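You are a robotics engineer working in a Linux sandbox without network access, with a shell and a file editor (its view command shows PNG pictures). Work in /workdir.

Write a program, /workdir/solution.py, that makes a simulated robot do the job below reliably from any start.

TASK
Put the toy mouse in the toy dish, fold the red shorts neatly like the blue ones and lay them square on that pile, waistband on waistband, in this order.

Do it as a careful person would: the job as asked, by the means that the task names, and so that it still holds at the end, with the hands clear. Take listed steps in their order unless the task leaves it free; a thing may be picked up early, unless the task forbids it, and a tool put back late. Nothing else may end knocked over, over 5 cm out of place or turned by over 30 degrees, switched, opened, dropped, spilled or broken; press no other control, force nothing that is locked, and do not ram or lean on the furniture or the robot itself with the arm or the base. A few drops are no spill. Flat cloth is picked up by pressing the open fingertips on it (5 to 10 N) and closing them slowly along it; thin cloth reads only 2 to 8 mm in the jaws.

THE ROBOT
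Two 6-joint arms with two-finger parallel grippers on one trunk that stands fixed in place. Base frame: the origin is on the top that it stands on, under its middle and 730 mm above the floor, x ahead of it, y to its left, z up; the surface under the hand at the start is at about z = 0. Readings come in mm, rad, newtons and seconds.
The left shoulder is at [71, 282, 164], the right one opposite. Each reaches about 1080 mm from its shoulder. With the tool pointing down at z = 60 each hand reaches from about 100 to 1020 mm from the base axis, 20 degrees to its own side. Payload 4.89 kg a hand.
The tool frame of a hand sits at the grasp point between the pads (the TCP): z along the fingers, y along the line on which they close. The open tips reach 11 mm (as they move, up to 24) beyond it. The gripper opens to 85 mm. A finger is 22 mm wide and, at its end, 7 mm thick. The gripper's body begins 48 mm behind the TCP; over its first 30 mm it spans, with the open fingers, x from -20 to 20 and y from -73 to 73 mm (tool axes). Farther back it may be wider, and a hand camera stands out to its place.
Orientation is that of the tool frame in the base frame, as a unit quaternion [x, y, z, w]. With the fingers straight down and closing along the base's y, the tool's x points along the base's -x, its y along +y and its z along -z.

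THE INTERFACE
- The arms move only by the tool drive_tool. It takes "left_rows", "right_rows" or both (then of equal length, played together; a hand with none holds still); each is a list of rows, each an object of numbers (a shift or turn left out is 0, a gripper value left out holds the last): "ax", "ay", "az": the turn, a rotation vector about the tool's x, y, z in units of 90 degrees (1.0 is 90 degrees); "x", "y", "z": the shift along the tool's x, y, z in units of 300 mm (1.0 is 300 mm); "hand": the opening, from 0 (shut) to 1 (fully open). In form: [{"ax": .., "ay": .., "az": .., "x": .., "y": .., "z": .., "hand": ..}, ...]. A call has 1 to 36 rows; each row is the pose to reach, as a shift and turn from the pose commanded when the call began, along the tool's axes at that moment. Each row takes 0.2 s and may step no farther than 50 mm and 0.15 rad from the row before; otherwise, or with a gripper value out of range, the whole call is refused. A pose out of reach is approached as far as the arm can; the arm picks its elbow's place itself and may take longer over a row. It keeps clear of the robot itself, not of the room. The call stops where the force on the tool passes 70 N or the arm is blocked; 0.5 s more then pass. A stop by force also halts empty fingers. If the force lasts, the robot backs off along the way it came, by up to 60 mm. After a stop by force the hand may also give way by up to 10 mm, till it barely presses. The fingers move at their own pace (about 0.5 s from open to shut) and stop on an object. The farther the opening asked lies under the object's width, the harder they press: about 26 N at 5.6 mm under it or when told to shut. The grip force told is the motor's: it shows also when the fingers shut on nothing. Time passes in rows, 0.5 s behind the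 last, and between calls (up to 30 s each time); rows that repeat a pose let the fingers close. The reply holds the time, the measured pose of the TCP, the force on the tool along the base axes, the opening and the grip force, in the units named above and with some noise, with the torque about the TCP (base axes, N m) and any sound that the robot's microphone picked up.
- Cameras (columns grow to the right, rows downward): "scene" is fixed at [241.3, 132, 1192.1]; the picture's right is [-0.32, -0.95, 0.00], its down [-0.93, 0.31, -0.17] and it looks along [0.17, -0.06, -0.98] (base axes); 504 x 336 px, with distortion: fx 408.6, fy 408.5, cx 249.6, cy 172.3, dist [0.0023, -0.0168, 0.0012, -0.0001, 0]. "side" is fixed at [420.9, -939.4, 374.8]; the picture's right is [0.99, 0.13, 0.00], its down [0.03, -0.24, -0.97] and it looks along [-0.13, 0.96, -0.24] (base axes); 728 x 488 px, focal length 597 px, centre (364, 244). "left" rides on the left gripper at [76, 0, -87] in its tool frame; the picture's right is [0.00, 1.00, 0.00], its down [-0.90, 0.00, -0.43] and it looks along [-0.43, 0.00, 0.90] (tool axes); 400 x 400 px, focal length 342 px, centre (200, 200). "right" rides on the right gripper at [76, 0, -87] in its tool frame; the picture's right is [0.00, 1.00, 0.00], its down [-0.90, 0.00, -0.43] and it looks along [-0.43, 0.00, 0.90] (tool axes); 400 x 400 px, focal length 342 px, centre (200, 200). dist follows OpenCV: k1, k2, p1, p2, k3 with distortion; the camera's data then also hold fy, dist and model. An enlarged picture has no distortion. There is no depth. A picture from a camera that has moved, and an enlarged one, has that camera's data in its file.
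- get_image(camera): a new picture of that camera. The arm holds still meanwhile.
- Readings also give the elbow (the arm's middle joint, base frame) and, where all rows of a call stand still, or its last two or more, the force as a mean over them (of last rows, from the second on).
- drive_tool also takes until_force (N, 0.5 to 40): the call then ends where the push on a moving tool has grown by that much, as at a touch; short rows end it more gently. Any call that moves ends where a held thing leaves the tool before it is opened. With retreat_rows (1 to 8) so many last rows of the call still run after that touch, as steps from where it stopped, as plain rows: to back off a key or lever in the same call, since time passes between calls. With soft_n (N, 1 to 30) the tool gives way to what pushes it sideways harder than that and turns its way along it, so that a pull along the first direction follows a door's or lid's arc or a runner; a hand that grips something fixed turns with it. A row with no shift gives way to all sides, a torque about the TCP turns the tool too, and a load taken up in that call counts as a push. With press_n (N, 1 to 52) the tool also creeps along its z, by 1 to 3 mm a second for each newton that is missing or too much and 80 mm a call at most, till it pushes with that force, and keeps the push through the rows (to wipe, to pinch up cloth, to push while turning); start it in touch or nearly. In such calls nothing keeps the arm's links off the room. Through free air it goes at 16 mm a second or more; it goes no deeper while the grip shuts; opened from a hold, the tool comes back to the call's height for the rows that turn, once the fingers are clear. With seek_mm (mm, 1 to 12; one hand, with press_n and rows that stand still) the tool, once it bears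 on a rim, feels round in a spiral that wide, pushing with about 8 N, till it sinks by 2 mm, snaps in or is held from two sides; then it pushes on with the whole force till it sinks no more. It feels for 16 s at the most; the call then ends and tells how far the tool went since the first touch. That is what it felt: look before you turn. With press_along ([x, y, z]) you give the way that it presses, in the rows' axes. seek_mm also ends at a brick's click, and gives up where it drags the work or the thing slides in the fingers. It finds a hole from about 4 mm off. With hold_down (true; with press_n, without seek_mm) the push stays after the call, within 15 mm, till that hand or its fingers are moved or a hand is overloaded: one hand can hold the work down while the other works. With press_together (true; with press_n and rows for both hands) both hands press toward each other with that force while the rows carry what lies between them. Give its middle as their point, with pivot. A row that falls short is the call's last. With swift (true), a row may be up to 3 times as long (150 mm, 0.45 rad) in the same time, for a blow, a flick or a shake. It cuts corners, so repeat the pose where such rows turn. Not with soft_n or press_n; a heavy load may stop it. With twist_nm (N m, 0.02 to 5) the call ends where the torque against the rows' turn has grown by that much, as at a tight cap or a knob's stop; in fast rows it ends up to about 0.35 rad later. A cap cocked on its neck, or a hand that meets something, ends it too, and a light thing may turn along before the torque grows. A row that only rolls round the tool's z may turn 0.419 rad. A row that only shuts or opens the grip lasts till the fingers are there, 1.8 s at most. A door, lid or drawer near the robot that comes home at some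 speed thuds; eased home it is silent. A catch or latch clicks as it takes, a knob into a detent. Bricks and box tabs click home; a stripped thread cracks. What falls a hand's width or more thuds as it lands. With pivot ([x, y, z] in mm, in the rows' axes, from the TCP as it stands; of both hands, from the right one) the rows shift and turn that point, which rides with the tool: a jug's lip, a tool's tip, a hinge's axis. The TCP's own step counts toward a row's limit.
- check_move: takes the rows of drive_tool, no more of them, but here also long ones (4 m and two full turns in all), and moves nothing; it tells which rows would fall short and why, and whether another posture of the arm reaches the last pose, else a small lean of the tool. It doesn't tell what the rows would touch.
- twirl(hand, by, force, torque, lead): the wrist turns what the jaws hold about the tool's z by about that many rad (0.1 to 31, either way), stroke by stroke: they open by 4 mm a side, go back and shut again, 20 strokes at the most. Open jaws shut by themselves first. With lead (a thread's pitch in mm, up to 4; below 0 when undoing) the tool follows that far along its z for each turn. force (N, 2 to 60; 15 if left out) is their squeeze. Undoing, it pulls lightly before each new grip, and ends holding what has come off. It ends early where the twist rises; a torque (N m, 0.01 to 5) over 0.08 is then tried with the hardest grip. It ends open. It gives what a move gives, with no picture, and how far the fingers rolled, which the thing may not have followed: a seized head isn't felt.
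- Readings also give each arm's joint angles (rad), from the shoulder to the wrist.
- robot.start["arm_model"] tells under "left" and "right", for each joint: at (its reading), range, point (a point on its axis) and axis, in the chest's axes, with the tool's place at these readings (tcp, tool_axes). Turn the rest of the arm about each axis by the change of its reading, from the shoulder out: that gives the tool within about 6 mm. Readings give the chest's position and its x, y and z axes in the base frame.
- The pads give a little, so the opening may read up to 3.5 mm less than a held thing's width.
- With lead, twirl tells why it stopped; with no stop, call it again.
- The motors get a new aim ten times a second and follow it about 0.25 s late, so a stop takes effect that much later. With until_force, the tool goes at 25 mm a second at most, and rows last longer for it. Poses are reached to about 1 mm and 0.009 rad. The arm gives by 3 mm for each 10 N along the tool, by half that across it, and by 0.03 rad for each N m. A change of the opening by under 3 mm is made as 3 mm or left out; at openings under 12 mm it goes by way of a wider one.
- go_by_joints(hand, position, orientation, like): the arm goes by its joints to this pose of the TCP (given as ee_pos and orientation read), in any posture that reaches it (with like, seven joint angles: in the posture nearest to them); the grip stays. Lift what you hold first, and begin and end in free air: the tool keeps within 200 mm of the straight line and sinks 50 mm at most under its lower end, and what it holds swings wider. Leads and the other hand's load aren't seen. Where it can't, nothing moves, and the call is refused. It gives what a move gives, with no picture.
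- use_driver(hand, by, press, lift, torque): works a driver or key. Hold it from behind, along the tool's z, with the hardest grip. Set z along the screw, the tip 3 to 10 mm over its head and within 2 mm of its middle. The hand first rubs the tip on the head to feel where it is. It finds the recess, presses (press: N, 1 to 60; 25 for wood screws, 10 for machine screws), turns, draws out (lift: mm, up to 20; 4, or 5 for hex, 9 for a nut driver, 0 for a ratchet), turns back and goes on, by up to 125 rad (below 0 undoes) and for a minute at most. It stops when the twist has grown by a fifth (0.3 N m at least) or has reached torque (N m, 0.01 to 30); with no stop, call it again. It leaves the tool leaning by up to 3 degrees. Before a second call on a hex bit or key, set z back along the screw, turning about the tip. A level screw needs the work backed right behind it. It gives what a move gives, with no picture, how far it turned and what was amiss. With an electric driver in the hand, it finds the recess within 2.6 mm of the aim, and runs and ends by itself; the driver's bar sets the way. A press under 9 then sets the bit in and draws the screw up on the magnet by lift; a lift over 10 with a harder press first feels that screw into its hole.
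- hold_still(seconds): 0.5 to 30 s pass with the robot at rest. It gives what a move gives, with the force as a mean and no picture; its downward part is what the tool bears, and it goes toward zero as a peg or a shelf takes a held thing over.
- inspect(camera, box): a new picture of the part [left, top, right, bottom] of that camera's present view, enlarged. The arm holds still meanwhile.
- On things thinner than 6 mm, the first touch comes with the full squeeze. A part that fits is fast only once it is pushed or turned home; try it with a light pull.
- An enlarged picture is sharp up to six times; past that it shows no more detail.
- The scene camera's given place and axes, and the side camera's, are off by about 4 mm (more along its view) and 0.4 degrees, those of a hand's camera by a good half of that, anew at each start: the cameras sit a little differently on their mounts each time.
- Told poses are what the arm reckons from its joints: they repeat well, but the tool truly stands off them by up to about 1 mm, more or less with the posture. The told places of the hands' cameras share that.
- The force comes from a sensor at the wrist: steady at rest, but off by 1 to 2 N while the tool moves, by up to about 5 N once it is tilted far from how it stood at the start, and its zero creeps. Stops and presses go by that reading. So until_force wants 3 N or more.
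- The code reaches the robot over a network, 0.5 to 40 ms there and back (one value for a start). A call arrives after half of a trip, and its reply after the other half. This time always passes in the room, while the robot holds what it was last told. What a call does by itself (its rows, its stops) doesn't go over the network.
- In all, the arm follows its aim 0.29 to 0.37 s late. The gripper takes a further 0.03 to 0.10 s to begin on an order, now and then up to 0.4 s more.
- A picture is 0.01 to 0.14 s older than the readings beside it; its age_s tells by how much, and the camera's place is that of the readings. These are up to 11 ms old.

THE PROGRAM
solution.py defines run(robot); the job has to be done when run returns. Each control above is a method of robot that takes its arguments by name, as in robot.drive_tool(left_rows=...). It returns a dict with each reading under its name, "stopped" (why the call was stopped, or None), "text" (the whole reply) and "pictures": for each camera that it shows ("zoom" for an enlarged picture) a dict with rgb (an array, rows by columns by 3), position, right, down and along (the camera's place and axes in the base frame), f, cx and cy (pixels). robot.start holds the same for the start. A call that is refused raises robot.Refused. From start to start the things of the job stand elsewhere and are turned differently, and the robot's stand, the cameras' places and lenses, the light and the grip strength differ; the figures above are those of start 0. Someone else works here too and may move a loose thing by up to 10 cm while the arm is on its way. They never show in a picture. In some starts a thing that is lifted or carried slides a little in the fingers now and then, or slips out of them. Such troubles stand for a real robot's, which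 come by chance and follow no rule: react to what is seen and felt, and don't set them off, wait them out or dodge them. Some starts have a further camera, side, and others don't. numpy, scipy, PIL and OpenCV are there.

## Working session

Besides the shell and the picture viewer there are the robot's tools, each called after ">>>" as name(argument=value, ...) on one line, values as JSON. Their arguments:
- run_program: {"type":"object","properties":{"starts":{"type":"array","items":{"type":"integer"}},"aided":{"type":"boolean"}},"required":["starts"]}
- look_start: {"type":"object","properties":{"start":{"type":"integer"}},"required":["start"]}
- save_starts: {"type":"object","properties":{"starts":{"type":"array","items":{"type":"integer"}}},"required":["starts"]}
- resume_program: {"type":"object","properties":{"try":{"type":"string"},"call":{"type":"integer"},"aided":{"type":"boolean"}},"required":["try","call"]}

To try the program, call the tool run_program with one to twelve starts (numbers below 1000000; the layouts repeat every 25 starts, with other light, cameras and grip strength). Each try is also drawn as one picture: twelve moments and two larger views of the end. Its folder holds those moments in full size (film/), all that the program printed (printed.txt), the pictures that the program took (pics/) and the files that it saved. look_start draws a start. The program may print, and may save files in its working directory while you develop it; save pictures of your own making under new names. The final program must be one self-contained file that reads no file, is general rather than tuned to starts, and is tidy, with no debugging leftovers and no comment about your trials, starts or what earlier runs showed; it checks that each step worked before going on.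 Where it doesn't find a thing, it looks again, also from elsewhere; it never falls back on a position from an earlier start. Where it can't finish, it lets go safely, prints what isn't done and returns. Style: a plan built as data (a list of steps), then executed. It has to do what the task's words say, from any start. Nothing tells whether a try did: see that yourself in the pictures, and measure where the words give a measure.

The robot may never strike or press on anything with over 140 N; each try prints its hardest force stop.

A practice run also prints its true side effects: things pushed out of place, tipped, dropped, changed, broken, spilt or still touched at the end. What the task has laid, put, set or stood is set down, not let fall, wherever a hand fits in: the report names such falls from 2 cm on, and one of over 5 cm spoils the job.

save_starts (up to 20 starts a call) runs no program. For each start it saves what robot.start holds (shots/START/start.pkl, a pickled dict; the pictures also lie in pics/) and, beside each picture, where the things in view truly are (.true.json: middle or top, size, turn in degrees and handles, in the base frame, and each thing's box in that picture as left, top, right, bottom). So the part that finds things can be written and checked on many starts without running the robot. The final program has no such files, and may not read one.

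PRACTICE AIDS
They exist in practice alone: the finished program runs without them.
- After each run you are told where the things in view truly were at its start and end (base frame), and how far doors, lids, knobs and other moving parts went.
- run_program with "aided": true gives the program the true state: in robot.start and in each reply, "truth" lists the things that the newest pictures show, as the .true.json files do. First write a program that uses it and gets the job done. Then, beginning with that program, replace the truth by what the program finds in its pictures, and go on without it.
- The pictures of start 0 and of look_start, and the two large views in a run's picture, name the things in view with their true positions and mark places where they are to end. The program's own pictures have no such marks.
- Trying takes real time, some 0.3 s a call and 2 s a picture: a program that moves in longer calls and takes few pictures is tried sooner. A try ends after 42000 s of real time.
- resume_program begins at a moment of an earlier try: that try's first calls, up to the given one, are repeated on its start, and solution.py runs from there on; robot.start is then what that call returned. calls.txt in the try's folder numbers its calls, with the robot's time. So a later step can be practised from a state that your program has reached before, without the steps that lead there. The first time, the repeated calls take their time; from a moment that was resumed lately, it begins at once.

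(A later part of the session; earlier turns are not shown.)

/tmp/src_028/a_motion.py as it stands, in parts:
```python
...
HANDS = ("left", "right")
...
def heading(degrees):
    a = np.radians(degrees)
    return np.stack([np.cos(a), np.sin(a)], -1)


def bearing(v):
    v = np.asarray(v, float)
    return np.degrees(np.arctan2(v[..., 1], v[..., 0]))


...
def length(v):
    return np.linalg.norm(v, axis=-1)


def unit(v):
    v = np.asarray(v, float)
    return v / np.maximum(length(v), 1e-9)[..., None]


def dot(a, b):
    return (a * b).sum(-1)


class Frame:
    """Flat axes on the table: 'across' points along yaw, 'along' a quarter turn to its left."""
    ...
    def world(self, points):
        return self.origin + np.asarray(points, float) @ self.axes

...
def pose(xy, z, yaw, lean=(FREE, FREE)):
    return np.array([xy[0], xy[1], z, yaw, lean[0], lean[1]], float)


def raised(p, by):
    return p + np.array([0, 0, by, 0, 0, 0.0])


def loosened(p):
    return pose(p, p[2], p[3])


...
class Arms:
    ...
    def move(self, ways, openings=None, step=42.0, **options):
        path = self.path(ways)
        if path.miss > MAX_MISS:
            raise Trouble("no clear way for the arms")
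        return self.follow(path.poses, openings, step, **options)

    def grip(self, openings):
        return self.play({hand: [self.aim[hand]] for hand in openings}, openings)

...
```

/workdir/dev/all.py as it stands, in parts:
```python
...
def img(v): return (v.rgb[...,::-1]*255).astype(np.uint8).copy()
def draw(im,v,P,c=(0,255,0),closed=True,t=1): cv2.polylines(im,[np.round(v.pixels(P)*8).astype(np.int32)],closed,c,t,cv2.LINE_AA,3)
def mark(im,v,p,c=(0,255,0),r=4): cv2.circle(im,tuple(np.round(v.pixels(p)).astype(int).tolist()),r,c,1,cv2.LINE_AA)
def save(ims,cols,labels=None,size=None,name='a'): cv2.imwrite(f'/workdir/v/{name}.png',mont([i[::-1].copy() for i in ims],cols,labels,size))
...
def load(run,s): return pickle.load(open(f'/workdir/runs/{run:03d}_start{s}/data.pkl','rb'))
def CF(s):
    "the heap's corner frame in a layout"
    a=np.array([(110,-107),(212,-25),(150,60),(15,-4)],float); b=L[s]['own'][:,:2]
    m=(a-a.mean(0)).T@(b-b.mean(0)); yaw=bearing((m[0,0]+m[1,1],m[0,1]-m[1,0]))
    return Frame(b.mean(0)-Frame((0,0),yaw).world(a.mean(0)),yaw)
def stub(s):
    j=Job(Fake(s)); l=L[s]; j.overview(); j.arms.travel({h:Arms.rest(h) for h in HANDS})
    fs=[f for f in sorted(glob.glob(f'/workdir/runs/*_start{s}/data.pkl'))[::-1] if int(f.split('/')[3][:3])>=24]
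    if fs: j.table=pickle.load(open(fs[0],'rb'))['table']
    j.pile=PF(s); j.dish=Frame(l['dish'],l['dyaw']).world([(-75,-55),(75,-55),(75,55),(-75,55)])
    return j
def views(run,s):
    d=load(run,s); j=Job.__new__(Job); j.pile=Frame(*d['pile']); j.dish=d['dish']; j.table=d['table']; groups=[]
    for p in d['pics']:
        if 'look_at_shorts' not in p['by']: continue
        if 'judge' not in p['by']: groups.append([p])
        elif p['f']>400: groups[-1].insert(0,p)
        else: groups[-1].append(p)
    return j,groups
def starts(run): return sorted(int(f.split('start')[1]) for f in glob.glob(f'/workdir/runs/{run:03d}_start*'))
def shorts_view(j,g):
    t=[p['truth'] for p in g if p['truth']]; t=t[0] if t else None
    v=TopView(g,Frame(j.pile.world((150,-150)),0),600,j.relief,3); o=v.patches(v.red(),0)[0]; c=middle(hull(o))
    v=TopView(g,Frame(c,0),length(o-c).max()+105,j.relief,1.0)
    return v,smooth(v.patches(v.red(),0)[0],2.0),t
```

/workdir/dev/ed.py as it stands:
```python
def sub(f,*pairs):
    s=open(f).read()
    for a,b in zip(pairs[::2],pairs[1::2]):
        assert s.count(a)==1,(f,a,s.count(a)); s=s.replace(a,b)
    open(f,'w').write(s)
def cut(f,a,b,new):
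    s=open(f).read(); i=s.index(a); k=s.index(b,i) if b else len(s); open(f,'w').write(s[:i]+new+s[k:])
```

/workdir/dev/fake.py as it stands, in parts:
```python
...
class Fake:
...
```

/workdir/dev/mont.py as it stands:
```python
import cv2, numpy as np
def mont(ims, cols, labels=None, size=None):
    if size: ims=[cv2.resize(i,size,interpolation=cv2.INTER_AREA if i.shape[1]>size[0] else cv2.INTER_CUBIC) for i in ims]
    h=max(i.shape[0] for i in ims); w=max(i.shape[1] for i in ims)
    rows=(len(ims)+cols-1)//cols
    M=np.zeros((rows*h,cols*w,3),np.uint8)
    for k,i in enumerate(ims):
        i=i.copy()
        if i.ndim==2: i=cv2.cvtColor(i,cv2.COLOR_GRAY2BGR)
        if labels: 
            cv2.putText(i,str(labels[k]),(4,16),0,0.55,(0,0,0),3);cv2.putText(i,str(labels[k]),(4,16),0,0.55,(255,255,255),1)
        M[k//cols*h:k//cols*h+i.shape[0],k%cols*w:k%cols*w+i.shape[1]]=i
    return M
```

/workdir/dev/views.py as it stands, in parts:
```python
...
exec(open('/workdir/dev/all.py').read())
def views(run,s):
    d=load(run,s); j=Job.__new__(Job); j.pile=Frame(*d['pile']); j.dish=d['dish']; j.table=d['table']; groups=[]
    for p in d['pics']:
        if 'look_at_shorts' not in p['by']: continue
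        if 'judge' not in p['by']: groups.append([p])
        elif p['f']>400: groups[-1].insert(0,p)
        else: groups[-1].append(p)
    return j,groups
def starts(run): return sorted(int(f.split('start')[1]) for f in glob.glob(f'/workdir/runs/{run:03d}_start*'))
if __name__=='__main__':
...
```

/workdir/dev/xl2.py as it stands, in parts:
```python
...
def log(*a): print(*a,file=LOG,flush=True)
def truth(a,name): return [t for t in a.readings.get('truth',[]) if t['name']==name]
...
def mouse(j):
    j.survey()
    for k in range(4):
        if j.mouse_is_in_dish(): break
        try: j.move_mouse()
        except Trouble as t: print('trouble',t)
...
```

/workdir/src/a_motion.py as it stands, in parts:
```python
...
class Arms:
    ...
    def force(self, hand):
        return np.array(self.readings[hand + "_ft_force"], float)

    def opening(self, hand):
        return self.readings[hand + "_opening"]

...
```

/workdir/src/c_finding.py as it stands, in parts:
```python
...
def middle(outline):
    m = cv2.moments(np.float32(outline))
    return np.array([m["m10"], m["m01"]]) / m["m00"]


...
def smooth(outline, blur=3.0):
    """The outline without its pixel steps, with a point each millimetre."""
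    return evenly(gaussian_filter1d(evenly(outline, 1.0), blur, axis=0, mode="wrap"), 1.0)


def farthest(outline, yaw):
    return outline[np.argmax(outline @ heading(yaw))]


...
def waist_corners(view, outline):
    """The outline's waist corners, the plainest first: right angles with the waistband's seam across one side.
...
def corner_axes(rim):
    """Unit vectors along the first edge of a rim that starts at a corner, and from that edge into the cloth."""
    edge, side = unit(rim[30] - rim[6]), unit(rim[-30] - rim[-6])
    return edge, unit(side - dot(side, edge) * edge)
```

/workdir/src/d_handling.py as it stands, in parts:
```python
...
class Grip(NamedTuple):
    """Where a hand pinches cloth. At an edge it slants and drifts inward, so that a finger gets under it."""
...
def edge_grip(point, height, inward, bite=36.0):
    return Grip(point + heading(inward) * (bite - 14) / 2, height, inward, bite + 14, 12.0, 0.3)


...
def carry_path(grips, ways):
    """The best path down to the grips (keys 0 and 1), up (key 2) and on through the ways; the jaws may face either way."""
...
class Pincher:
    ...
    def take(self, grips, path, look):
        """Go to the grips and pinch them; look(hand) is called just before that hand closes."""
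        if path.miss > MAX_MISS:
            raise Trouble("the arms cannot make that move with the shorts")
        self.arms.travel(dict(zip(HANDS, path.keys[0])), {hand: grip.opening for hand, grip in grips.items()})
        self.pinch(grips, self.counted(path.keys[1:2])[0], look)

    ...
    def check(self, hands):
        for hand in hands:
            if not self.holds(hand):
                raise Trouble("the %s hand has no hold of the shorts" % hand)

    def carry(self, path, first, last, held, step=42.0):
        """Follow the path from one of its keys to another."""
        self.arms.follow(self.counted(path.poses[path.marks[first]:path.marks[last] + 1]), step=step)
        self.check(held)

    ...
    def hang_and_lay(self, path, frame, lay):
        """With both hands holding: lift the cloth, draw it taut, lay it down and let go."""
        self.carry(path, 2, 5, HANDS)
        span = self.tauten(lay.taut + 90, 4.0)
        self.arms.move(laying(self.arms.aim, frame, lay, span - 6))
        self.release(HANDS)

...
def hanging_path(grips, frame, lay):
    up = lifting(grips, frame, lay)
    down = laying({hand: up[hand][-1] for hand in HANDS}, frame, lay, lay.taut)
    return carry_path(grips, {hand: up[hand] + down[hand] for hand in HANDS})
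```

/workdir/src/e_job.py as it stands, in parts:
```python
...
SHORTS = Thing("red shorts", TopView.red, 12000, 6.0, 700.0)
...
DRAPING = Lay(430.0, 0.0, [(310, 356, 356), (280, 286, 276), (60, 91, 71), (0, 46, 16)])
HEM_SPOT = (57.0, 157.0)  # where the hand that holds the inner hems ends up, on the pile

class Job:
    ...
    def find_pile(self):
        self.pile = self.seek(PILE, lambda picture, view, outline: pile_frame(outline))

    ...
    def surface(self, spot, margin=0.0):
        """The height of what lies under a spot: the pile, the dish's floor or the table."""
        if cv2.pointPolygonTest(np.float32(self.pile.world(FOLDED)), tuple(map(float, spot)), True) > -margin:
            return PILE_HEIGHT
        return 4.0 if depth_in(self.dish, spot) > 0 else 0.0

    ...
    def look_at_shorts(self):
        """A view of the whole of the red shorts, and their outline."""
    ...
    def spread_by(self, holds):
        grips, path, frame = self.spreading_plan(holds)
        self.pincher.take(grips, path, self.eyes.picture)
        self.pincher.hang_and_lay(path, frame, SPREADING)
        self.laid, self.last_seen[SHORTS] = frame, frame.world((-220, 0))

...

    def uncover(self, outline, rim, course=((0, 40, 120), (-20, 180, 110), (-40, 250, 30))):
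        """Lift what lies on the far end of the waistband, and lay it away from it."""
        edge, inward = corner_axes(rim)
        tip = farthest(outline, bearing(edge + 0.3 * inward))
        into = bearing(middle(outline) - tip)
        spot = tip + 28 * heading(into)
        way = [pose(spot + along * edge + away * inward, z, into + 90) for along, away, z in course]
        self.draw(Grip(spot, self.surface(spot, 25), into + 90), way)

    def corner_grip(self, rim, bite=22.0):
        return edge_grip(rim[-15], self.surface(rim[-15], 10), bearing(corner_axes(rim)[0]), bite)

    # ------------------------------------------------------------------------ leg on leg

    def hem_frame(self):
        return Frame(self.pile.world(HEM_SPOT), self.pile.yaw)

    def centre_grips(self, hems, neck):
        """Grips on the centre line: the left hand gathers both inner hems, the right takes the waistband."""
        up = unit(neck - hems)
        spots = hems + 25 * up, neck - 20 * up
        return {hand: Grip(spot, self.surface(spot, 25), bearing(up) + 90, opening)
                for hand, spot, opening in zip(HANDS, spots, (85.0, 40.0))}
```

```bash
cd /workdir && python3 - <<'E'
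exec(open('/workdir/dev/ed.py').read())
open('/workdir/src/c_finding.py','a').write('''

def spread_marks(outline, yaw):
    """Of shorts that lie spread with the waist toward yaw: the waist corners and the inner hem corners, left first."""
    waist = np.array([farthest(outline, yaw + turn) for turn in (38, -38)])
    local = Frame(waist.mean(0), bearing(waist[0] - waist[1]) - 90).local(outline)
    crotch = np.argmax(np.where((np.abs(local[:, 1]) < 90) & (local[:, 0] < -150), local[:, 0], -np.inf))
    hems = []
    for side in (1, -1):
        run = (crotch - side * np.arange(300)) % len(outline)
        hems.append(outline[run[np.argmax(local[run] @ (-1.0, -side))]])
    return waist, np.array(hems)
''')
cut('/workdir/src/e_job.py','    def uncover(self','    # ------------------------------------------------------------------------ leg on leg','''    def uncover(self, outline, rim):
        """Lift what lies on the far end of the waistband, and lay it away from it."""
        edge, inward = corner_axes(rim)
        tip = farthest(outline, bearing(edge + 0.3 * inward))
        into = bearing(middle(outline) - tip)
        spot = tip + 28 * heading(into)
        way = [pose(spot + along * edge + away * inward, z, into + 90) for along, away, z in UNCOVERING]
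        self.draw(Grip(spot, self.surface(spot, 25), into + 90), way)

    def corner_grip(self, rim, bite=22.0):
        return edge_grip(rim[-15], self.surface(rim[-15], 10), bearing(corner_axes(rim)[0]), bite)

''')
cut('/workdir/src/e_job.py','    def hem_frame(self):',None,'''    def hem_frame(self):
        return Frame(self.pile.world(HEM_SPOT), self.pile.yaw - 5)

    def centre_grips(self, hems, neck, gap=40.0):
        """Grips on the centre line: the left hand gathers both inner hems, the right takes the waistband."""
        up = unit(neck - hems)
        spots = hems + 25 * up, neck - 20 * up
        return {hand: Grip(spot, self.surface(spot, 25), bearing(up) + 90, opening)
                for hand, spot, opening in zip(HANDS, spots, (min(gap + 48, 85.0), 42.0))}

    def drape(self, outline):
        waist, hems = spread_marks(outline, self.laid.yaw)
        down = unit(hems.mean(0) - waist.mean(0))
        shorter = hems.mean(0) - down * abs(dot(hems[0] - hems[1], down)) / 2
        grips = self.centre_grips(shorter, waist.mean(0), abs(dot(hems[0] - hems[1], heading(bearing(down) + 90))))
        path = hanging_path(grips, self.hem_frame(), DRAPING)
        self.pincher.take(grips, path, self.eyes.picture)
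        self.pincher.hang_and_lay(path, self.hem_frame(), DRAPING)
        self.last_seen[SHORTS] = self.pile.world((150, -50))

    # ------------------------------------------------------------------------ the waist over the legs

    def turn_waist(self, outline, end=(32.0, 240.0)):
        pile, grips, ways = self.pile, {}, {}
        corners = [farthest(outline, pile.yaw + turn) for turn in (-135, -55)]
        band = Frame(corners[0], bearing(corners[1] - corners[0]))
        level = np.abs(band.local(outline)[:, 1] - 18) < 6
        for hand, side, across, bite in zip(HANDS, (1, -1), (end[0], end[0] + 148), (30.0, 36.0)):
            point = farthest(outline[level], band.yaw + 90 + 90 * side)
            grips[hand] = grip = edge_grip(point, self.surface(point, 10), band.yaw + 90 - 80 * side, bite)
            start = pile.local(grip.spot)
            ways[hand] = [pose(pile.world((np.interp(w, (-250, 100), (start[0], across)), w)), z,
                               grip.yaw + side * np.interp(w, (-250, 100), (0, 140))) for w, z in TURNING]
        path = carry_path(grips, ways)
        self.pincher.take(grips, path, self.eyes.picture)
        self.pincher.carry(path, 2, 2 + len(TURNING), HANDS, step=35.0)
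        self.pincher.release(["right"], pile.axes.T @ (25.0, -30.0))
        yaw = self.arms.aim["left"][3]
        self.arms.move({"left": [pose(pile.world((end[0], end[1] - 45)), 68, yaw), pose(pile.world(end), 48, yaw)],
                        "right": [loosened(raised(self.arms.aim["right"], 60))] * 2}, step=30.0)
        self.pincher.check(["left"])
        self.pincher.release(["left"])
        self.last_seen[SHORTS] = pile.world((155, 135))
''')
sub('/workdir/src/e_job.py','HEM_SPOT = ','''UNCOVERING = [(15, 25, 100), (20, 130, 90), (15, 195, 25)]  # along the waistband, away from it, and height
TURNING = [(-205, 86), (-75, 176), (25, 136), (100, 76)]     # along the pile, and height
HEM_SPOT = ''')
E
cat > /tmp/p.py <<'E'
exec(open('/workdir/dev/all.py').read())
ims=[]
for run,s in ((28,0),(28,3),(28,8),(28,18)):
    j,G=views(run,s); v,o,t=shorts_view(j,G[1]); W,H=spread_marks(o,j.pile.yaw); im=img(v)
    for p,c in zip([*W,*H],[(0,255,0),(255,0,0)]*2): mark(im,v,p,c,8)
    ims.append(im)
save(ims,4,None,(400,400))
E
python3 /tmp/p.py; cat >> dev/xl2.py <<'E'
def report(j,tag):
    t=truth(j.arms,'red shorts')
    if t:
        t=t[0]; f=lambda p:'%d,%d'%tuple(j.pile.local(p[:2]))
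        print(tag,'own',*[f(p) for p in t['own_corners']],'neck',f(t['neck']),'top %d open %.2f'%(t['top_z'],t['lies_open']))
def tell_release(j):
    rel=j.pincher.release; a=j.arms
    def release(h,*k): log('RELEASE',h,[a.opening(x) for x in HANDS],'span %.0f'%length(a.aim['left'][:2]-a.aim['right'][:2])); rel(h,*k)
    j.pincher.release=release
E
dev/x.sh <<'E'
def body(j,a):
    mouse(j); tell_release(j)
    view,outline=j.look_at_shorts(); j.uncover(outline,waist_corners(view,outline)[0])
    view,outline=j.look_at_shorts(); j.spread_by([j.corner_grip(r) for r in waist_corners(view,outline)])
    view,outline=j.look_at_shorts(); j.find_pile(); j.drape(outline)
    view,outline=j.look_at_shorts(); report(j,'draped'); j.turn_waist(outline)
    view,outline=j.look_at_shorts(); report(j,'end')
E
```

```text
FAILED Trouble('the toy dish was not found') ['mouse', 'survey', 'find_dish', 'seek']
real 1 s
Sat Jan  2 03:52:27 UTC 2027
```

View /workdir/v/a.png

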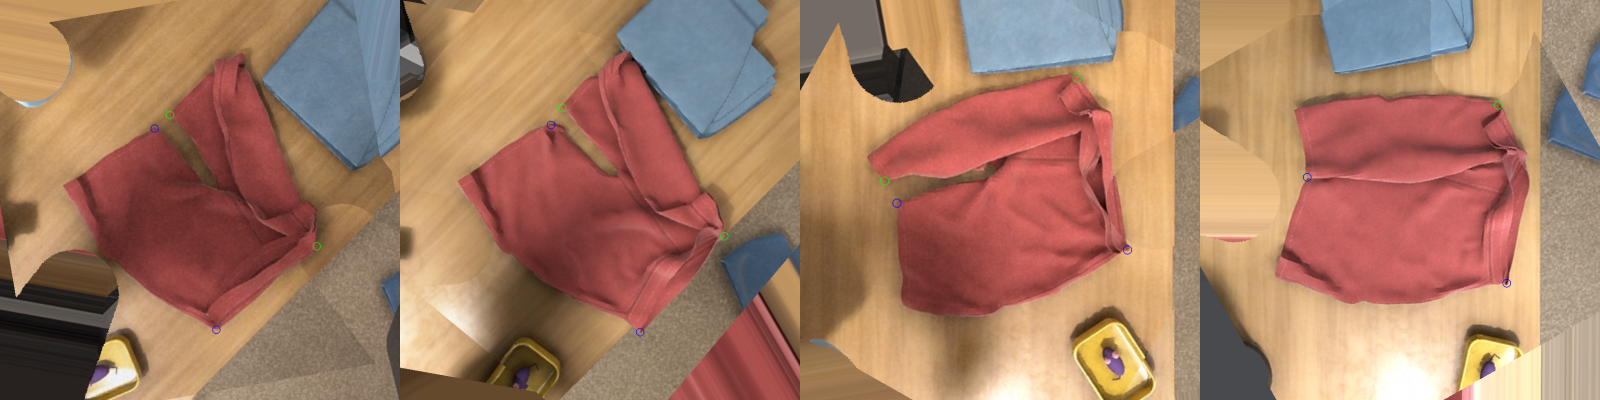

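```bash
cd /workdir && cat > dev/dry.py <<'E'
# kinematic dry run of all the cloth steps with made-up outlines
exec(open('/workdir/dev/all.py').read())
import time,traceback
HALFP=np.array([(0,0),(186,0),(272,266),(299,455),(35,463),(8,269),(0,269)],float)
FLATP=np.vstack([HALFP[1:6],HALFP[5:0:-1]*(-1,1)])
def ccw(P): P=np.array(P); return P if cv2.contourArea(np.float32(P),True)>0 else P[::-1]
class Fk(Fake):
    def drive_tool(s,**k):
        r=Fake.drive_tool(s,**k)
        for h in HANDS:
            r[h+'_ft_force']=[0,0,7. if 'press_n' in k else 0.]
            if r[h+'_opening']<1: r[h+'_opening']=s.st[h+'_opening']=4.
        return r
def heaps():
    j,G=views(29,9); F=CF(9); out=[]
    for g in G:
        v,o,t=shorts_view(j,g); out.append((F.local(o),[F.local(r) for r in waist_corners(v,o)]))
    return out
def dry(s,steps):
    j=stub(s); j.arms.robot.__class__=Fk; j.eyes.picture=lambda *a:None; out=[]
    tk=j.pincher.take
    def take(g,p,*a,**k): out.append('%s m%.0f'%(''.join(h[0] for h in g),p.miss)); return tk(g,p,*a,**k)
    j.pincher.take=take
    j.pincher.tauten=lambda most,force: most-90
    t=time.time()
    try: steps(j,s)
    except Exception as e: out.append('FAIL '+repr(e)[:70]+str([f.name for f in traceback.extract_tb(e.__traceback__)][2:]))
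    print(s,*out,'%.0fs'%(time.time()-t),flush=True)
E
cat > /tmp/t.py <<'E'
exec(open('/workdir/dev/dry.py').read())
H=heaps()
def steps(j,s):
    F=CF(s)
    j.uncover(F.world(H[0][0]),F.world(H[0][1][0]))
    j.spread_by([j.corner_grip(F.world(r)) for r in H[1][1]])
    o=smooth(ccw(j.laid.world(np.c_[15-FLATP[:,1],FLATP[:,0]*0.95])),2.0); j.drape(o)
    o=smooth(ccw(j.pile.world(HALFP+(6,-285))),2.0); j.turn_waist(o)
for s in map(int,sys.argv[1:]): dry(s,steps)
E
(OMP_NUM_THREADS=1 python3 /tmp/t.py $(seq 0 12) > /tmp/o1 & OMP_NUM_THREADS=1 python3 /tmp/t.py $(seq 13 24) > /tmp/o2; wait); cat /tmp/o1 /tmp/o2
```

```text
0 l m0 lr m1 lr m1 lr m1 2s
1 l m0 lr m4 lr m1 lr m1 2s
2 l m0 lr m2 lr m0 lr m0 2s
3 l m0 lr m2 lr m1 lr m2 4s
4 l m0 lr m0 lr m0 lr m0 1s
5 l m0 lr m0 lr m1 lr m1 FAIL Trouble('no clear way for the arms')['turn_waist', 'take', 'take', 'travel'] 3s
6 l m0 lr m1 lr m1 lr m1 2s
7 l m0 lr m1 lr m1 lr m1 2s
8 l m0 lr m0 lr m0 lr m1 2s
9 l m0 lr m0 lr m0 lr m1 3s
10 l m0 lr m0 lr m0 lr m1 1s
11 l m0 lr m1 lr m1 lr m1 2s
12 l m0 lr m0 lr m1 lr m1 3s
13 l m0 lr m1 lr m1 lr m1 2s
14 l m0 lr m1 lr m0 lr m6 1s
15 l m0 lr m1 lr m0 lr m3 1s
16 l m0 lr m3 lr m0 lr m0 1s
17 l m0 lr m1 lr m1 lr m2 1s
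18 l m0 lr m0 lr m0 lr m1 1s
19 l m0 lr m0 lr m0 lr m1 2s
20 l m0 lr m28 FAIL Trouble('the arms cannot make that move with the shorts')['spread_by', 'take', 'take'] 6s
21 l m0 lr m10 lr m52 FAIL Trouble('the arms cannot make that move with the shorts')['drape', 'take', 'take'] 11s
22 l m0 lr m0 lr m0 lr m1 2s
23 l m0 lr m0 lr m1 lr m1 2s
24 l m0 lr m0 lr m0 lr m0 2s
```

>>> run_program(starts=[0,2,3,5,8,9,12,20], aided=true)

```text
start 0: the program ran to its end; ended at 124 s after 79 calls; force stops 0; side effects: clean shorts is still touched; picture: runs/030_start0/film.png
truly, at the start (base frame, mm): toy mouse middle [810.0, 319.0, 45.0], turned 82.0 degrees; toy dish top [243.0, -255.0, 4.0], turned 23.0 degrees; red shorts middle [377.0, 170.0, 34.0], its own corners (two of the hem, then the upper outer ends) [[398.0, 128.0, 1.0], [492.0, 218.0, 1.0], [425.0, 297.0, 5.0], [295.0, 224.0, 2.0]], the middle of its top edge [422.0, 234.0, 1.0], 18% lying open
truly, at the end (base frame, mm): toy mouse middle [242.0, -256.0, 17.0], turned 24.0 degrees; toy dish top [243.0, -255.0, 4.0], turned 23.0 degrees; red shorts middle [517.0, 280.0, 86.0], its own corners (two of the hem, then the upper outer ends) [[436.0, 182.0, 15.0], [420.0, 295.0, 135.0], [604.0, 195.0, 1.0], [594.0, 142.0, 1.0]], the middle of its top edge [498.0, 155.0, 23.0], 19% lying open; folded blue shorts middle [780.0, 346.0, 24.0], turned -41.0 degrees
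FAILED Trouble('the right hand has no hold of the shorts') ['drape', 'hang_and_lay', 'tauten', 'check']
real 891 s

start 2: the program ran to its end; ended at 92 s after 55 calls; force stops 0; side effects: clean shorts is still touched; picture: runs/030_start2/film.png
truly, at the start (base frame, mm): toy mouse middle [659.0, 310.0, 45.0], turned 81.0 degrees; toy dish top [103.0, -188.0, 4.0], turned 58.0 degrees; red shorts middle [276.0, 151.0, 34.0], its own corners (two of the hem, then the upper outer ends) [[299.0, 111.0, 1.0], [388.0, 206.0, 1.0], [316.0, 281.0, 5.0], [191.0, 199.0, 2.0]], the middle of its top edge [317.0, 217.0, 1.0], 18% lying open; folded blue shorts middle [630.0, 338.0, 24.0], turned -43.0 degrees; folded blue shorts middle [627.0, 316.0, 8.0], turned -45.0 degrees
truly, at the end (base frame, mm): toy mouse middle [97.0, -191.0, 17.0], turned -121.0 degrees; toy dish top [103.0, -188.0, 4.0], turned 58.0 degrees; red shorts middle [516.0, 258.0, 22.0], its own corners (two of the hem, then the upper outer ends) [[226.0, 216.0, 2.0], [512.0, 578.0, 7.0], [771.0, 277.0, 38.0], [537.0, 24.0, 9.0]], the middle of its top edge [640.0, 154.0, 84.0], 82% lying open; folded blue shorts middle [630.0, 338.0, 24.0], turned -43.0 degrees; folded blue shorts middle [627.0, 316.0, 8.0], turned -45.0 degrees
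FAILED Trouble('a move ended short (out of reach)') ['spread_by', 'hang_and_lay', 'move', 'follow', 'play']
real 738 s

start 3: the program ran to its end; ended at 179 s after 107 calls; force stops 0; side effects: none; picture: runs/030_start3/film.png
truly, at the start (base frame, mm): toy mouse middle [753.0, 433.0, 45.0], turned 77.0 degrees; toy dish top [334.0, -218.0, 4.0], turned 53.0 degrees; red shorts middle [375.0, 217.0, 34.0], its own corners (two of the hem, then the upper outer ends) [[393.0, 174.0, 1.0], [493.0, 257.0, 1.0], [431.0, 341.0, 5.0], [296.0, 276.0, 2.0]], the middle of its top edge [424.0, 277.0, 1.0], 18% lying open; folded blue shorts middle [725.0, 463.0, 24.0], turned -47.0 degrees; folded blue shorts middle [719.0, 441.0, 8.0], turned -49.0 degrees; toy dish middle [334.0, -218.0, 15.0], turned 53.0 degrees
truly, at the end (base frame, mm): toy mouse middle [333.0, -213.0, 17.0], turned -127.0 degrees; toy dish top [334.0, -218.0, 4.0], turned 53.0 degrees; red shorts middle [671.0, 454.0, 46.0], its own corners (two of the hem, then the upper outer ends) [[810.0, 367.0, 57.0], [647.0, 328.0, 2.0], [740.0, 485.0, 51.0], [618.0, 522.0, 87.0]], the middle of its top edge [655.0, 639.0, 27.0], 27% lying open
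draped own 288,180 239,-18 192,-231 134,-174 neck 37,-133 top 63 open 0.49
end own 285,142 203,-3 151,171 41,107 neck -19,213 top 88 open 0.27
real 1323 s

start 5: the program ran to its end; ended at 178 s after 109 calls; force stops 0; side effects: none; picture: runs/030_start5/film.png
truly, at the start (base frame, mm): toy mouse middle [387.0, 570.0, 45.0], turned 133.0 degrees; toy dish top [461.0, -193.0, 4.0], turned 77.0 degrees; red shorts middle [326.0, 190.0, 34.0], its own corners (two of the hem, then the upper outer ends) [[373.0, 187.0, 1.0], [344.0, 314.0, 1.0], [242.0, 297.0, 5.0], [238.0, 147.0, 2.0]], the middle of its top edge [295.0, 262.0, 1.0], 18% lying open; toy dish middle [461.0, -193.0, 15.0], turned 77.0 degrees
truly, at the end (base frame, mm): toy mouse middle [460.0, -198.0, 17.0], turned -102.0 degrees; toy dish top [461.0, -193.0, 4.0], turned 77.0 degrees; red shorts middle [359.0, 504.0, 40.0], its own corners (two of the hem, then the upper outer ends) [[417.0, 364.0, 9.0], [503.0, 562.0, 33.0], [369.0, 666.0, 33.0], [353.0, 685.0, 46.0]], the middle of its top edge [214.0, 655.0, 45.0], 33% lying open; toy fish middle [503.0, -815.0, 13.0], turned 175.0 degrees; label feeder middle [334.0, -860.0, 40.0], turned 90.0 degrees; pate can middle [605.0, -815.0, 17.0], turned 90.0 degrees
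draped own 196,-68 306,126 171,-313 168,-353 neck 5,-296 top 56 open 0.52
end own 196,-66 313,115 198,239 185,260 neck 43,253 top 77 open 0.33
real 1295 s

start 8: the program ran to its end; ended at 178 s after 103 calls; force stops 0; side effects: none; picture: runs/030_start8/film.png
truly, at the start (base frame, mm): toy mouse middle [566.0, 360.0, 45.0], turned 133.0 degrees; toy dish top [662.0, -345.0, 4.0], turned 123.0 degrees; red shorts middle [354.0, -32.0, 34.0], its own corners (two of the hem, then the upper outer ends) [[396.0, -51.0, 1.0], [414.0, 78.0, 1.0], [312.0, 98.0, 5.0], [256.0, -41.0, 2.0]], the middle of its top edge [349.0, 46.0, 1.0], 18% lying open; toy dish middle [662.0, -345.0, 15.0], turned 123.0 degrees; folded blue shorts middle [526.0, 355.0, 24.0], turned 9.0 degrees; folded blue shorts middle [536.0, 339.0, 8.0], turned 6.0 degrees
truly, at the end (base frame, mm): toy mouse middle [661.0, -344.0, 17.0], turned 124.0 degrees; toy dish top [662.0, -345.0, 4.0], turned 123.0 degrees; red shorts middle [518.0, 296.0, 44.0], its own corners (two of the hem, then the upper outer ends) [[598.0, 164.0, 1.0], [669.0, 388.0, 39.0], [407.0, 304.0, 36.0], [512.0, 446.0, 47.0]], the middle of its top edge [377.0, 340.0, 71.0], 33% lying open
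draped own 211,-50 307,153 166,-247 148,-297 neck 31,-158 top 62 open 0.50
end own 205,-62 309,148 37,104 162,229 neck 13,144 top 82 open 0.33
real 1281 s

start 9: the program ran to its end; ended at 175 s after 105 calls; force stops 0; side effects: none; picture: runs/030_start9/film.png
truly, at the start (base frame, mm): toy mouse middle [423.0, 424.0, 45.0], turned 136.0 degrees; toy dish top [600.0, -395.0, 4.0], turned 109.0 degrees; red shorts middle [337.0, 25.0, 34.0], its own corners (two of the hem, then the upper outer ends) [[382.0, 12.0, 1.0], [379.0, 142.0, 1.0], [275.0, 146.0, 5.0], [242.0, 0.0, 2.0]], the middle of its top edge [320.0, 101.0, 1.0], 18% lying open; folded blue shorts middle [383.0, 417.0, 24.0], turned 12.0 degrees; folded blue shorts middle [392.0, 403.0, 8.0], turned 9.0 degrees; toy dish middle [600.0, -395.0, 15.0], turned 109.0 degrees
truly, at the end (base frame, mm): toy mouse middle [599.0, -394.0, 17.0], turned 108.0 degrees; toy dish top [600.0, -395.0, 4.0], turned 109.0 degrees; red shorts middle [398.0, 349.0, 46.0], its own corners (two of the hem, then the upper outer ends) [[479.0, 258.0, 2.0], [528.0, 476.0, 36.0], [325.0, 377.0, 38.0], [360.0, 401.0, 88.0]], the middle of its top edge [269.0, 283.0, 67.0], 29% lying open
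draped own 219,-33 311,169 179,-206 137,-246 neck 37,-123 top 64 open 0.50
end own 219,-34 312,168 93,114 132,130 neck 19,34 top 99 open 0.29
real 1235 s

start 12: the program ran to its end; ended at 176 s after 99 calls; force stops 0; side effects: none; picture: runs/030_start12/film.png
truly, at the start (base frame, mm): toy mouse middle [760.0, 404.0, 45.0], turned 79.0 degrees; toy dish top [253.0, -184.0, 4.0], turned 52.0 degrees; red shorts middle [456.0, 170.0, 34.0], its own corners (two of the hem, then the upper outer ends) [[481.0, 130.0, 1.0], [566.0, 229.0, 1.0], [490.0, 301.0, 5.0], [368.0, 214.0, 2.0]], the middle of its top edge [494.0, 238.0, 1.0], 18% lying open; toy dish middle [253.0, -184.0, 15.0], turned 52.0 degrees; folded blue shorts middle [731.0, 434.0, 24.0], turned -45.0 degrees; folded blue shorts middle [728.0, 410.0, 8.0], turned -47.0 degrees
truly, at the end (base frame, mm): toy mouse middle [248.0, -182.0, 17.0], turned -129.0 degrees; toy dish top [253.0, -184.0, 4.0], turned 52.0 degrees; red shorts middle [682.0, 398.0, 46.0], its own corners (two of the hem, then the upper outer ends) [[617.0, 245.0, 2.0], [844.0, 320.0, 34.0], [615.0, 486.0, 33.0], [799.0, 491.0, 46.0]], the middle of its top edge [631.0, 528.0, 68.0], 33% lying open
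draped own 210,-73 310,154 162,-244 149,-289 neck 34,-150 top 62 open 0.50
end own 208,-71 315,142 36,97 162,231 neck 18,138 top 82 open 0.33
real 1321 s

start 20: the program ran to its end; ended at 184 s after 128 calls; force stops 0; side effects: none; picture: runs/030_start20/film.png
truly, at the start (base frame, mm): toy mouse middle [717.0, 453.0, 45.0], turned 76.0 degrees; toy dish top [296.0, -122.0, 4.0], turned 25.0 degrees; red shorts middle [371.0, 241.0, 34.0], its own corners (two of the hem, then the upper outer ends) [[391.0, 199.0, 1.0], [487.0, 288.0, 1.0], [420.0, 368.0, 5.0], [289.0, 295.0, 2.0]], the middle of its top edge [417.0, 304.0, 1.0], 18% lying open; toy dish middle [296.0, -122.0, 15.0], turned 25.0 degrees; folded blue shorts middle [690.0, 484.0, 24.0], turned -48.0 degrees; folded blue shorts middle [682.0, 463.0, 8.0], turned -50.0 degrees
truly, at the end (base frame, mm): toy mouse middle [293.0, -121.0, 17.0], turned 23.0 degrees; toy dish top [296.0, -122.0, 4.0], turned 25.0 degrees; red shorts middle [515.0, 139.0, 8.0], its own corners (two of the hem, then the upper outer ends) [[212.0, 165.0, 2.0], [542.0, 480.0, 45.0], [791.0, 80.0, 25.0], [551.0, -123.0, 17.0]], the middle of its top edge [636.0, -25.0, 14.0], 86% lying open
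FAILED Trouble('the pile of blue shorts was not found') ['find_pile', 'seek']
real 844 s
```

```bash
cd /workdir && sed -i 's/^def views(run,s):/def _views(run,s):/; s/^def starts(run)/def _starts(run)/' dev/views.py && python3 dev/views.py 30 2,3 4 340
```

```text
(no output)
```

View /workdir/v/a.png

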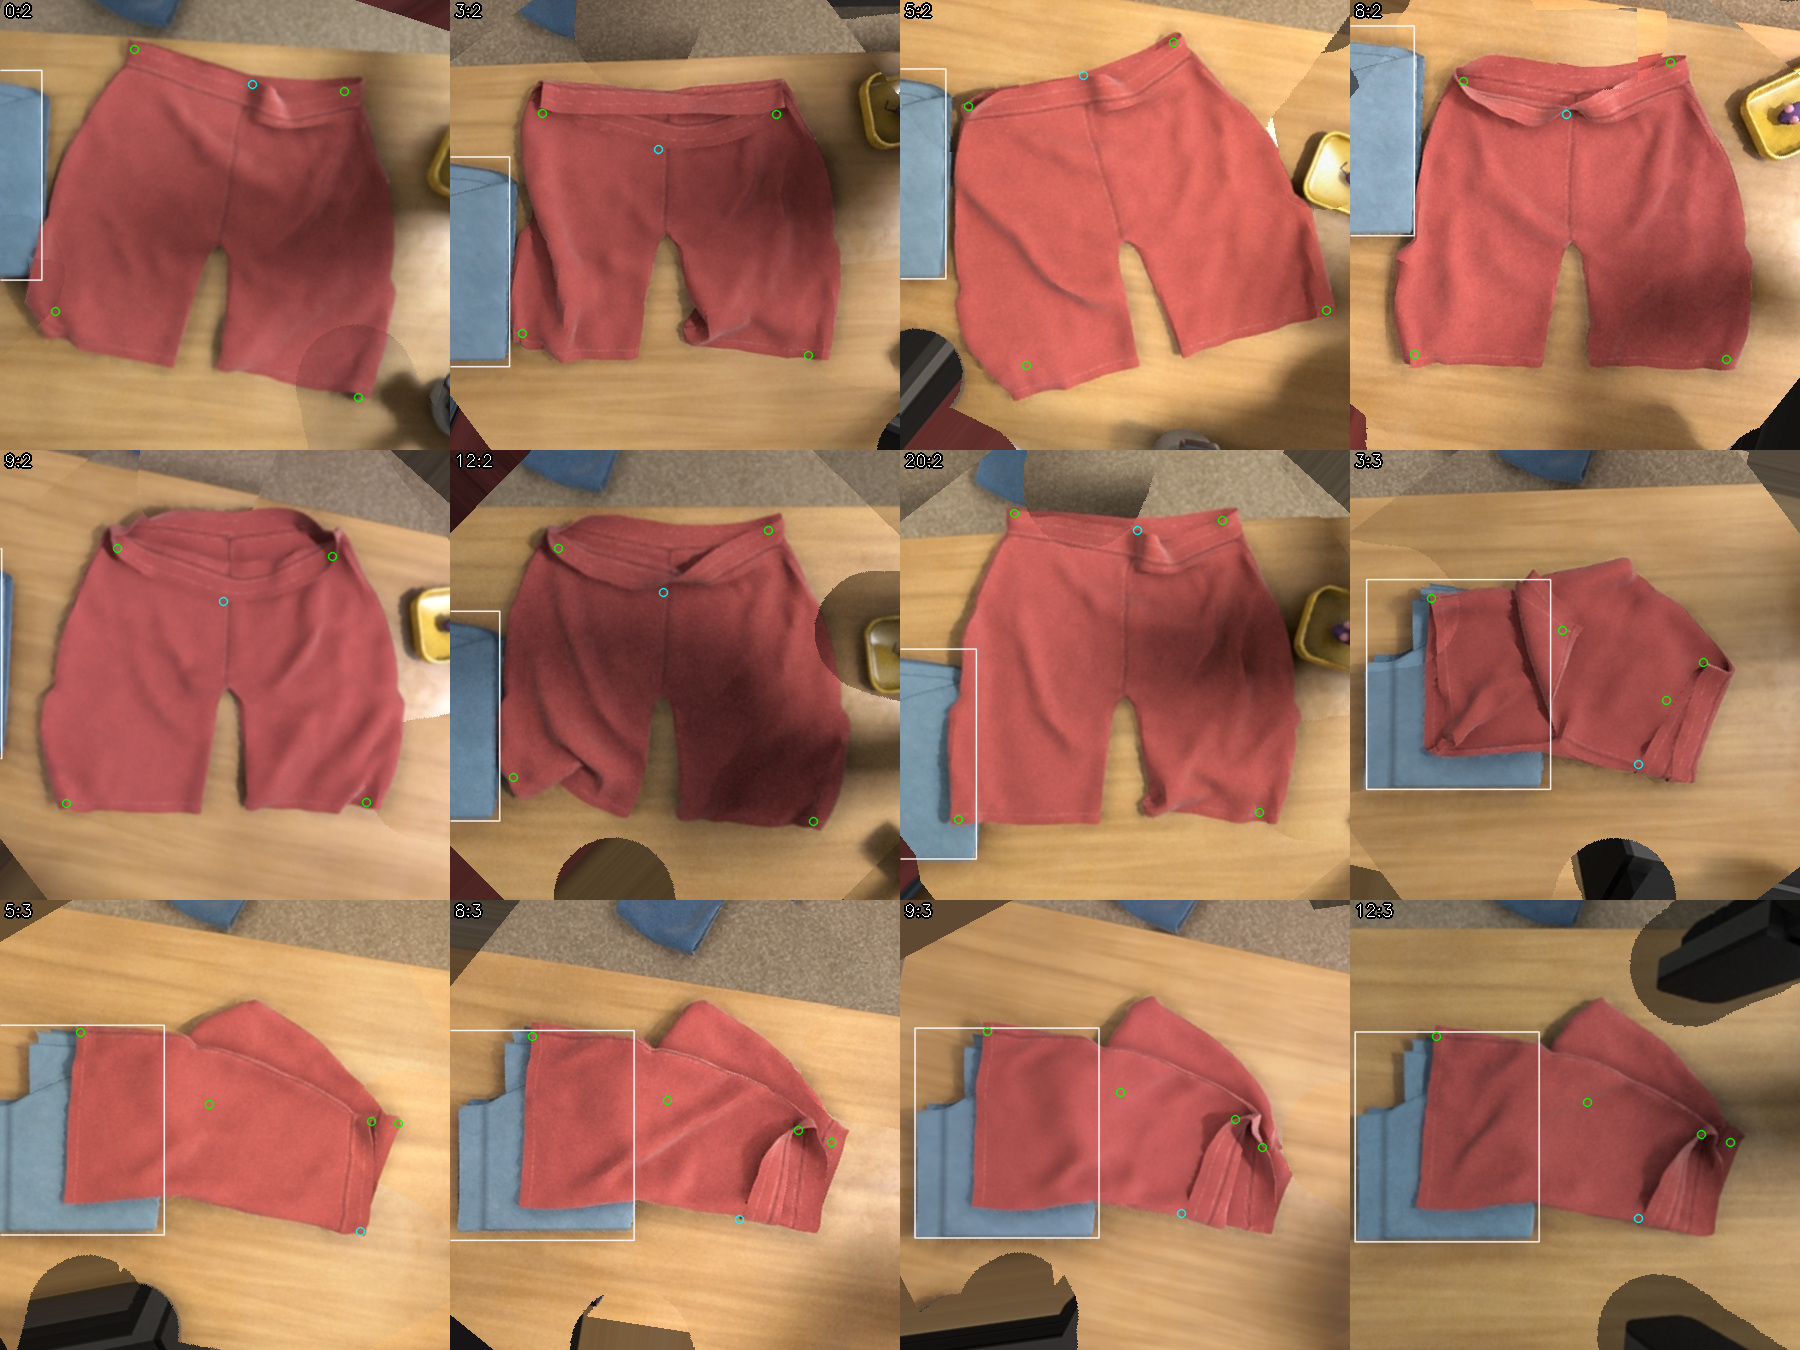

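```bash
cd /workdir && cat > dev/lg.sh <<'E'
#!/bin/bash
# lg.sh RUN START PATTERN : log lines, shortened
grep -E "$3" /workdir/runs/$(printf %03d $1)_start$2/log.txt | sed -E 's/t[0-9.]+\([0-9]+\) //; s/stopped in row ([0-9]+) \((.)[a-z]* hand\)[^|]*/STOP\1\2 /; s/, /,/g; s/ +/ /g' | cut -c1-${4:-190}
E
chmod +x dev/lg.sh; for s in 0 5 20 3 8 9 12; do echo -n "$s "; dev/lg.sh 30 $s "tauten.*spread_by" | cut -d' ' -f3- ; dev/lg.sh 30 $s RELEASE | sed -n 2,3p | tr '\n' ' '; echo; done; dev/lg.sh 30 0 "drape"; dev/lg.sh 30 2 "spread_by" | tail -3
```

```text
0 STOP19l | l [484,351,537,-151,5,1] F[-2.5 -1.5 -0.6] o3.3 | r [184,185,537,-151,0,13] F[ 2.2 1.2 -0.3] o6.9
RELEASE ('left','right') [3.3,6.3] span 338 
5 STOP19r | l [196,333,538,94,-12,2] F[ 0.1 -0.5 -1.3] o2.8 | r [222,-11,537,94,0,5] F[ 0.4 0.6 -0.7] o2.5
RELEASE ('left','right') [2.8,2.5] span 338 RELEASE ('left','right') [1.9,4.7] span 455 
20 STOP18l | l [476,425,537,30,12,8] F[-2. -1.5 -1.2] o2.9 | r [189,255,537,31,1,18] F[ 3.7 1.2 -1.3] o3.2
RELEASE ('left','right') [2.9,3.2] span 327 
3 | l [476,392,537,28,-1,-3] F[-0.2 -1.1 -1.1] o3.6 | r [195,239,538,-152,3,24] F[ 2.8 0.5 -0.2] o2.8
RELEASE ('left','right') [3.6,2.8] span 314 RELEASE ('left','right') [2.0,3.6] span 373 
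8 STOP19l | l [300,152,538,74,-1,-3] F[-1. -2.8 -1.1] o2.9 | r [206,-175,538,74,0,1] F[ 0.6 0.9 -1.6] o3.3
RELEASE ('left','right') [2.9,3.3] span 334 RELEASE ('left','right') [2.4,3.3] span 422 
9 STOP18r | l [255,179,538,82,-1,-3] F[-0.5 -2.7 -0.7] o2.8 | r [208,-148,538,82,0,1] F[-0.4 2.1 -1.3] o2.8
RELEASE ('left','right') [2.8,2.8] span 324 RELEASE ('left','right') [1.9,3.7] span 379 
12 STOP19r | l [527,364,536,36,-2,-2] F[-2.5 -1.8 -0.7] o3.2 | r [253,164,536,-145,6,10] F[ 2.8 1.7 -1. ] o4.1
RELEASE ('left','right') [3.2,4.1] span 333 RELEASE ('left','right') [2.0,2.9] span 411 
71 travel<take<drape | l [336,239,108,38,0,0] F[-0.3 -0.1 0.4] o85.1 | r [589,-92,106,-141,-1,0] F[ 0.3 0.1 -0.1] o42.2
72 pinch<take<drape | l [337,240,-10,38,0,0] F[-0.2 0.5 3.8] o85.1 | r [589,-92,1,-141,0,0] F[-1.2 1.2 7.6] o39.6
75 pinch<take<drape | l [337,239,-10,38,0,0] F[-0.8 0.7 5.9] o85.5 | r [589,-92,1,-141,0,1] F[-1. 1.4 7.3] o39.6
76 pinch<take<drape | l [338,240,3,38,0,0] F[ 0. -0.9 5.9] o17.2 | r [589,-91,3,-141,0,0] F[0.8 0.8 7.6] o15.5
77 pinch<take<drape | l [337,240,26,38,0,0] F[ 0.3 -0.2 -0.6] o2.3 | r [587,-92,25,-141,-1,0] F[-0.5 -0.1 0.2] o4.3
78 carry<hang_and_lay<drape | l [519,298,354,17,0,0] F[-0.1 -1. -1.1] o2.3 | r [641,-92,352,-163,0,0] F[-0.2 0.9 -1.3] o4.0
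79 tauten<hang_and_lay<drape STOP6r | l [510,325,354,17,0,0] F[-0.3 -0.3 -0.8] o2.3 | r [649,-120,354,-163,0,0] F[-0.1 0. 0.3] o0.0
 view,outline=j.look_at_shorts(); j.find_pile(); j.drape(outline)
 File "solution.py",line 1131,in drape
55 hang_and_lay<spread_by<body | l [781,267,36,-133,3,4] F[-12.2 3.2 32.7] o3.2 | r [547,15,20,-133,-3,7] F[3.2 4.3 0.5] o2.8
 view,outline=j.look_at_shorts(); j.spread_by([j.corner_grip(r) for r in waist_corners(view,outline)])
 File "solution.py",line 1089,in spread_by
```

```bash
cd /workdir && cat > dev/pinches.py <<'E'
# pinches.py RUN STEP cols [starts]: the hand pictures at the pinches of a step
exec(open('/workdir/dev/all.py').read())
run=int(sys.argv[1]); ims=[];lab=[]
for s in (map(int,sys.argv[4].split(',')) if len(sys.argv)>4 else starts(run)):
    for p in load(run,s)['pics']:
        if sys.argv[2] in p['by'] and 'look_at_shorts' not in p['by']: ims.append(p['rgb'][::-1,:,::-1][:300]); lab.append(f"{s} {p['camera']} {p['call']}")
cols=int(sys.argv[3]); w=min(400,1800//cols); save(ims,cols,lab,(w,w*3//4))
E
python3 dev/pinches.py 30 drape 6
```

```text
(no output)
```

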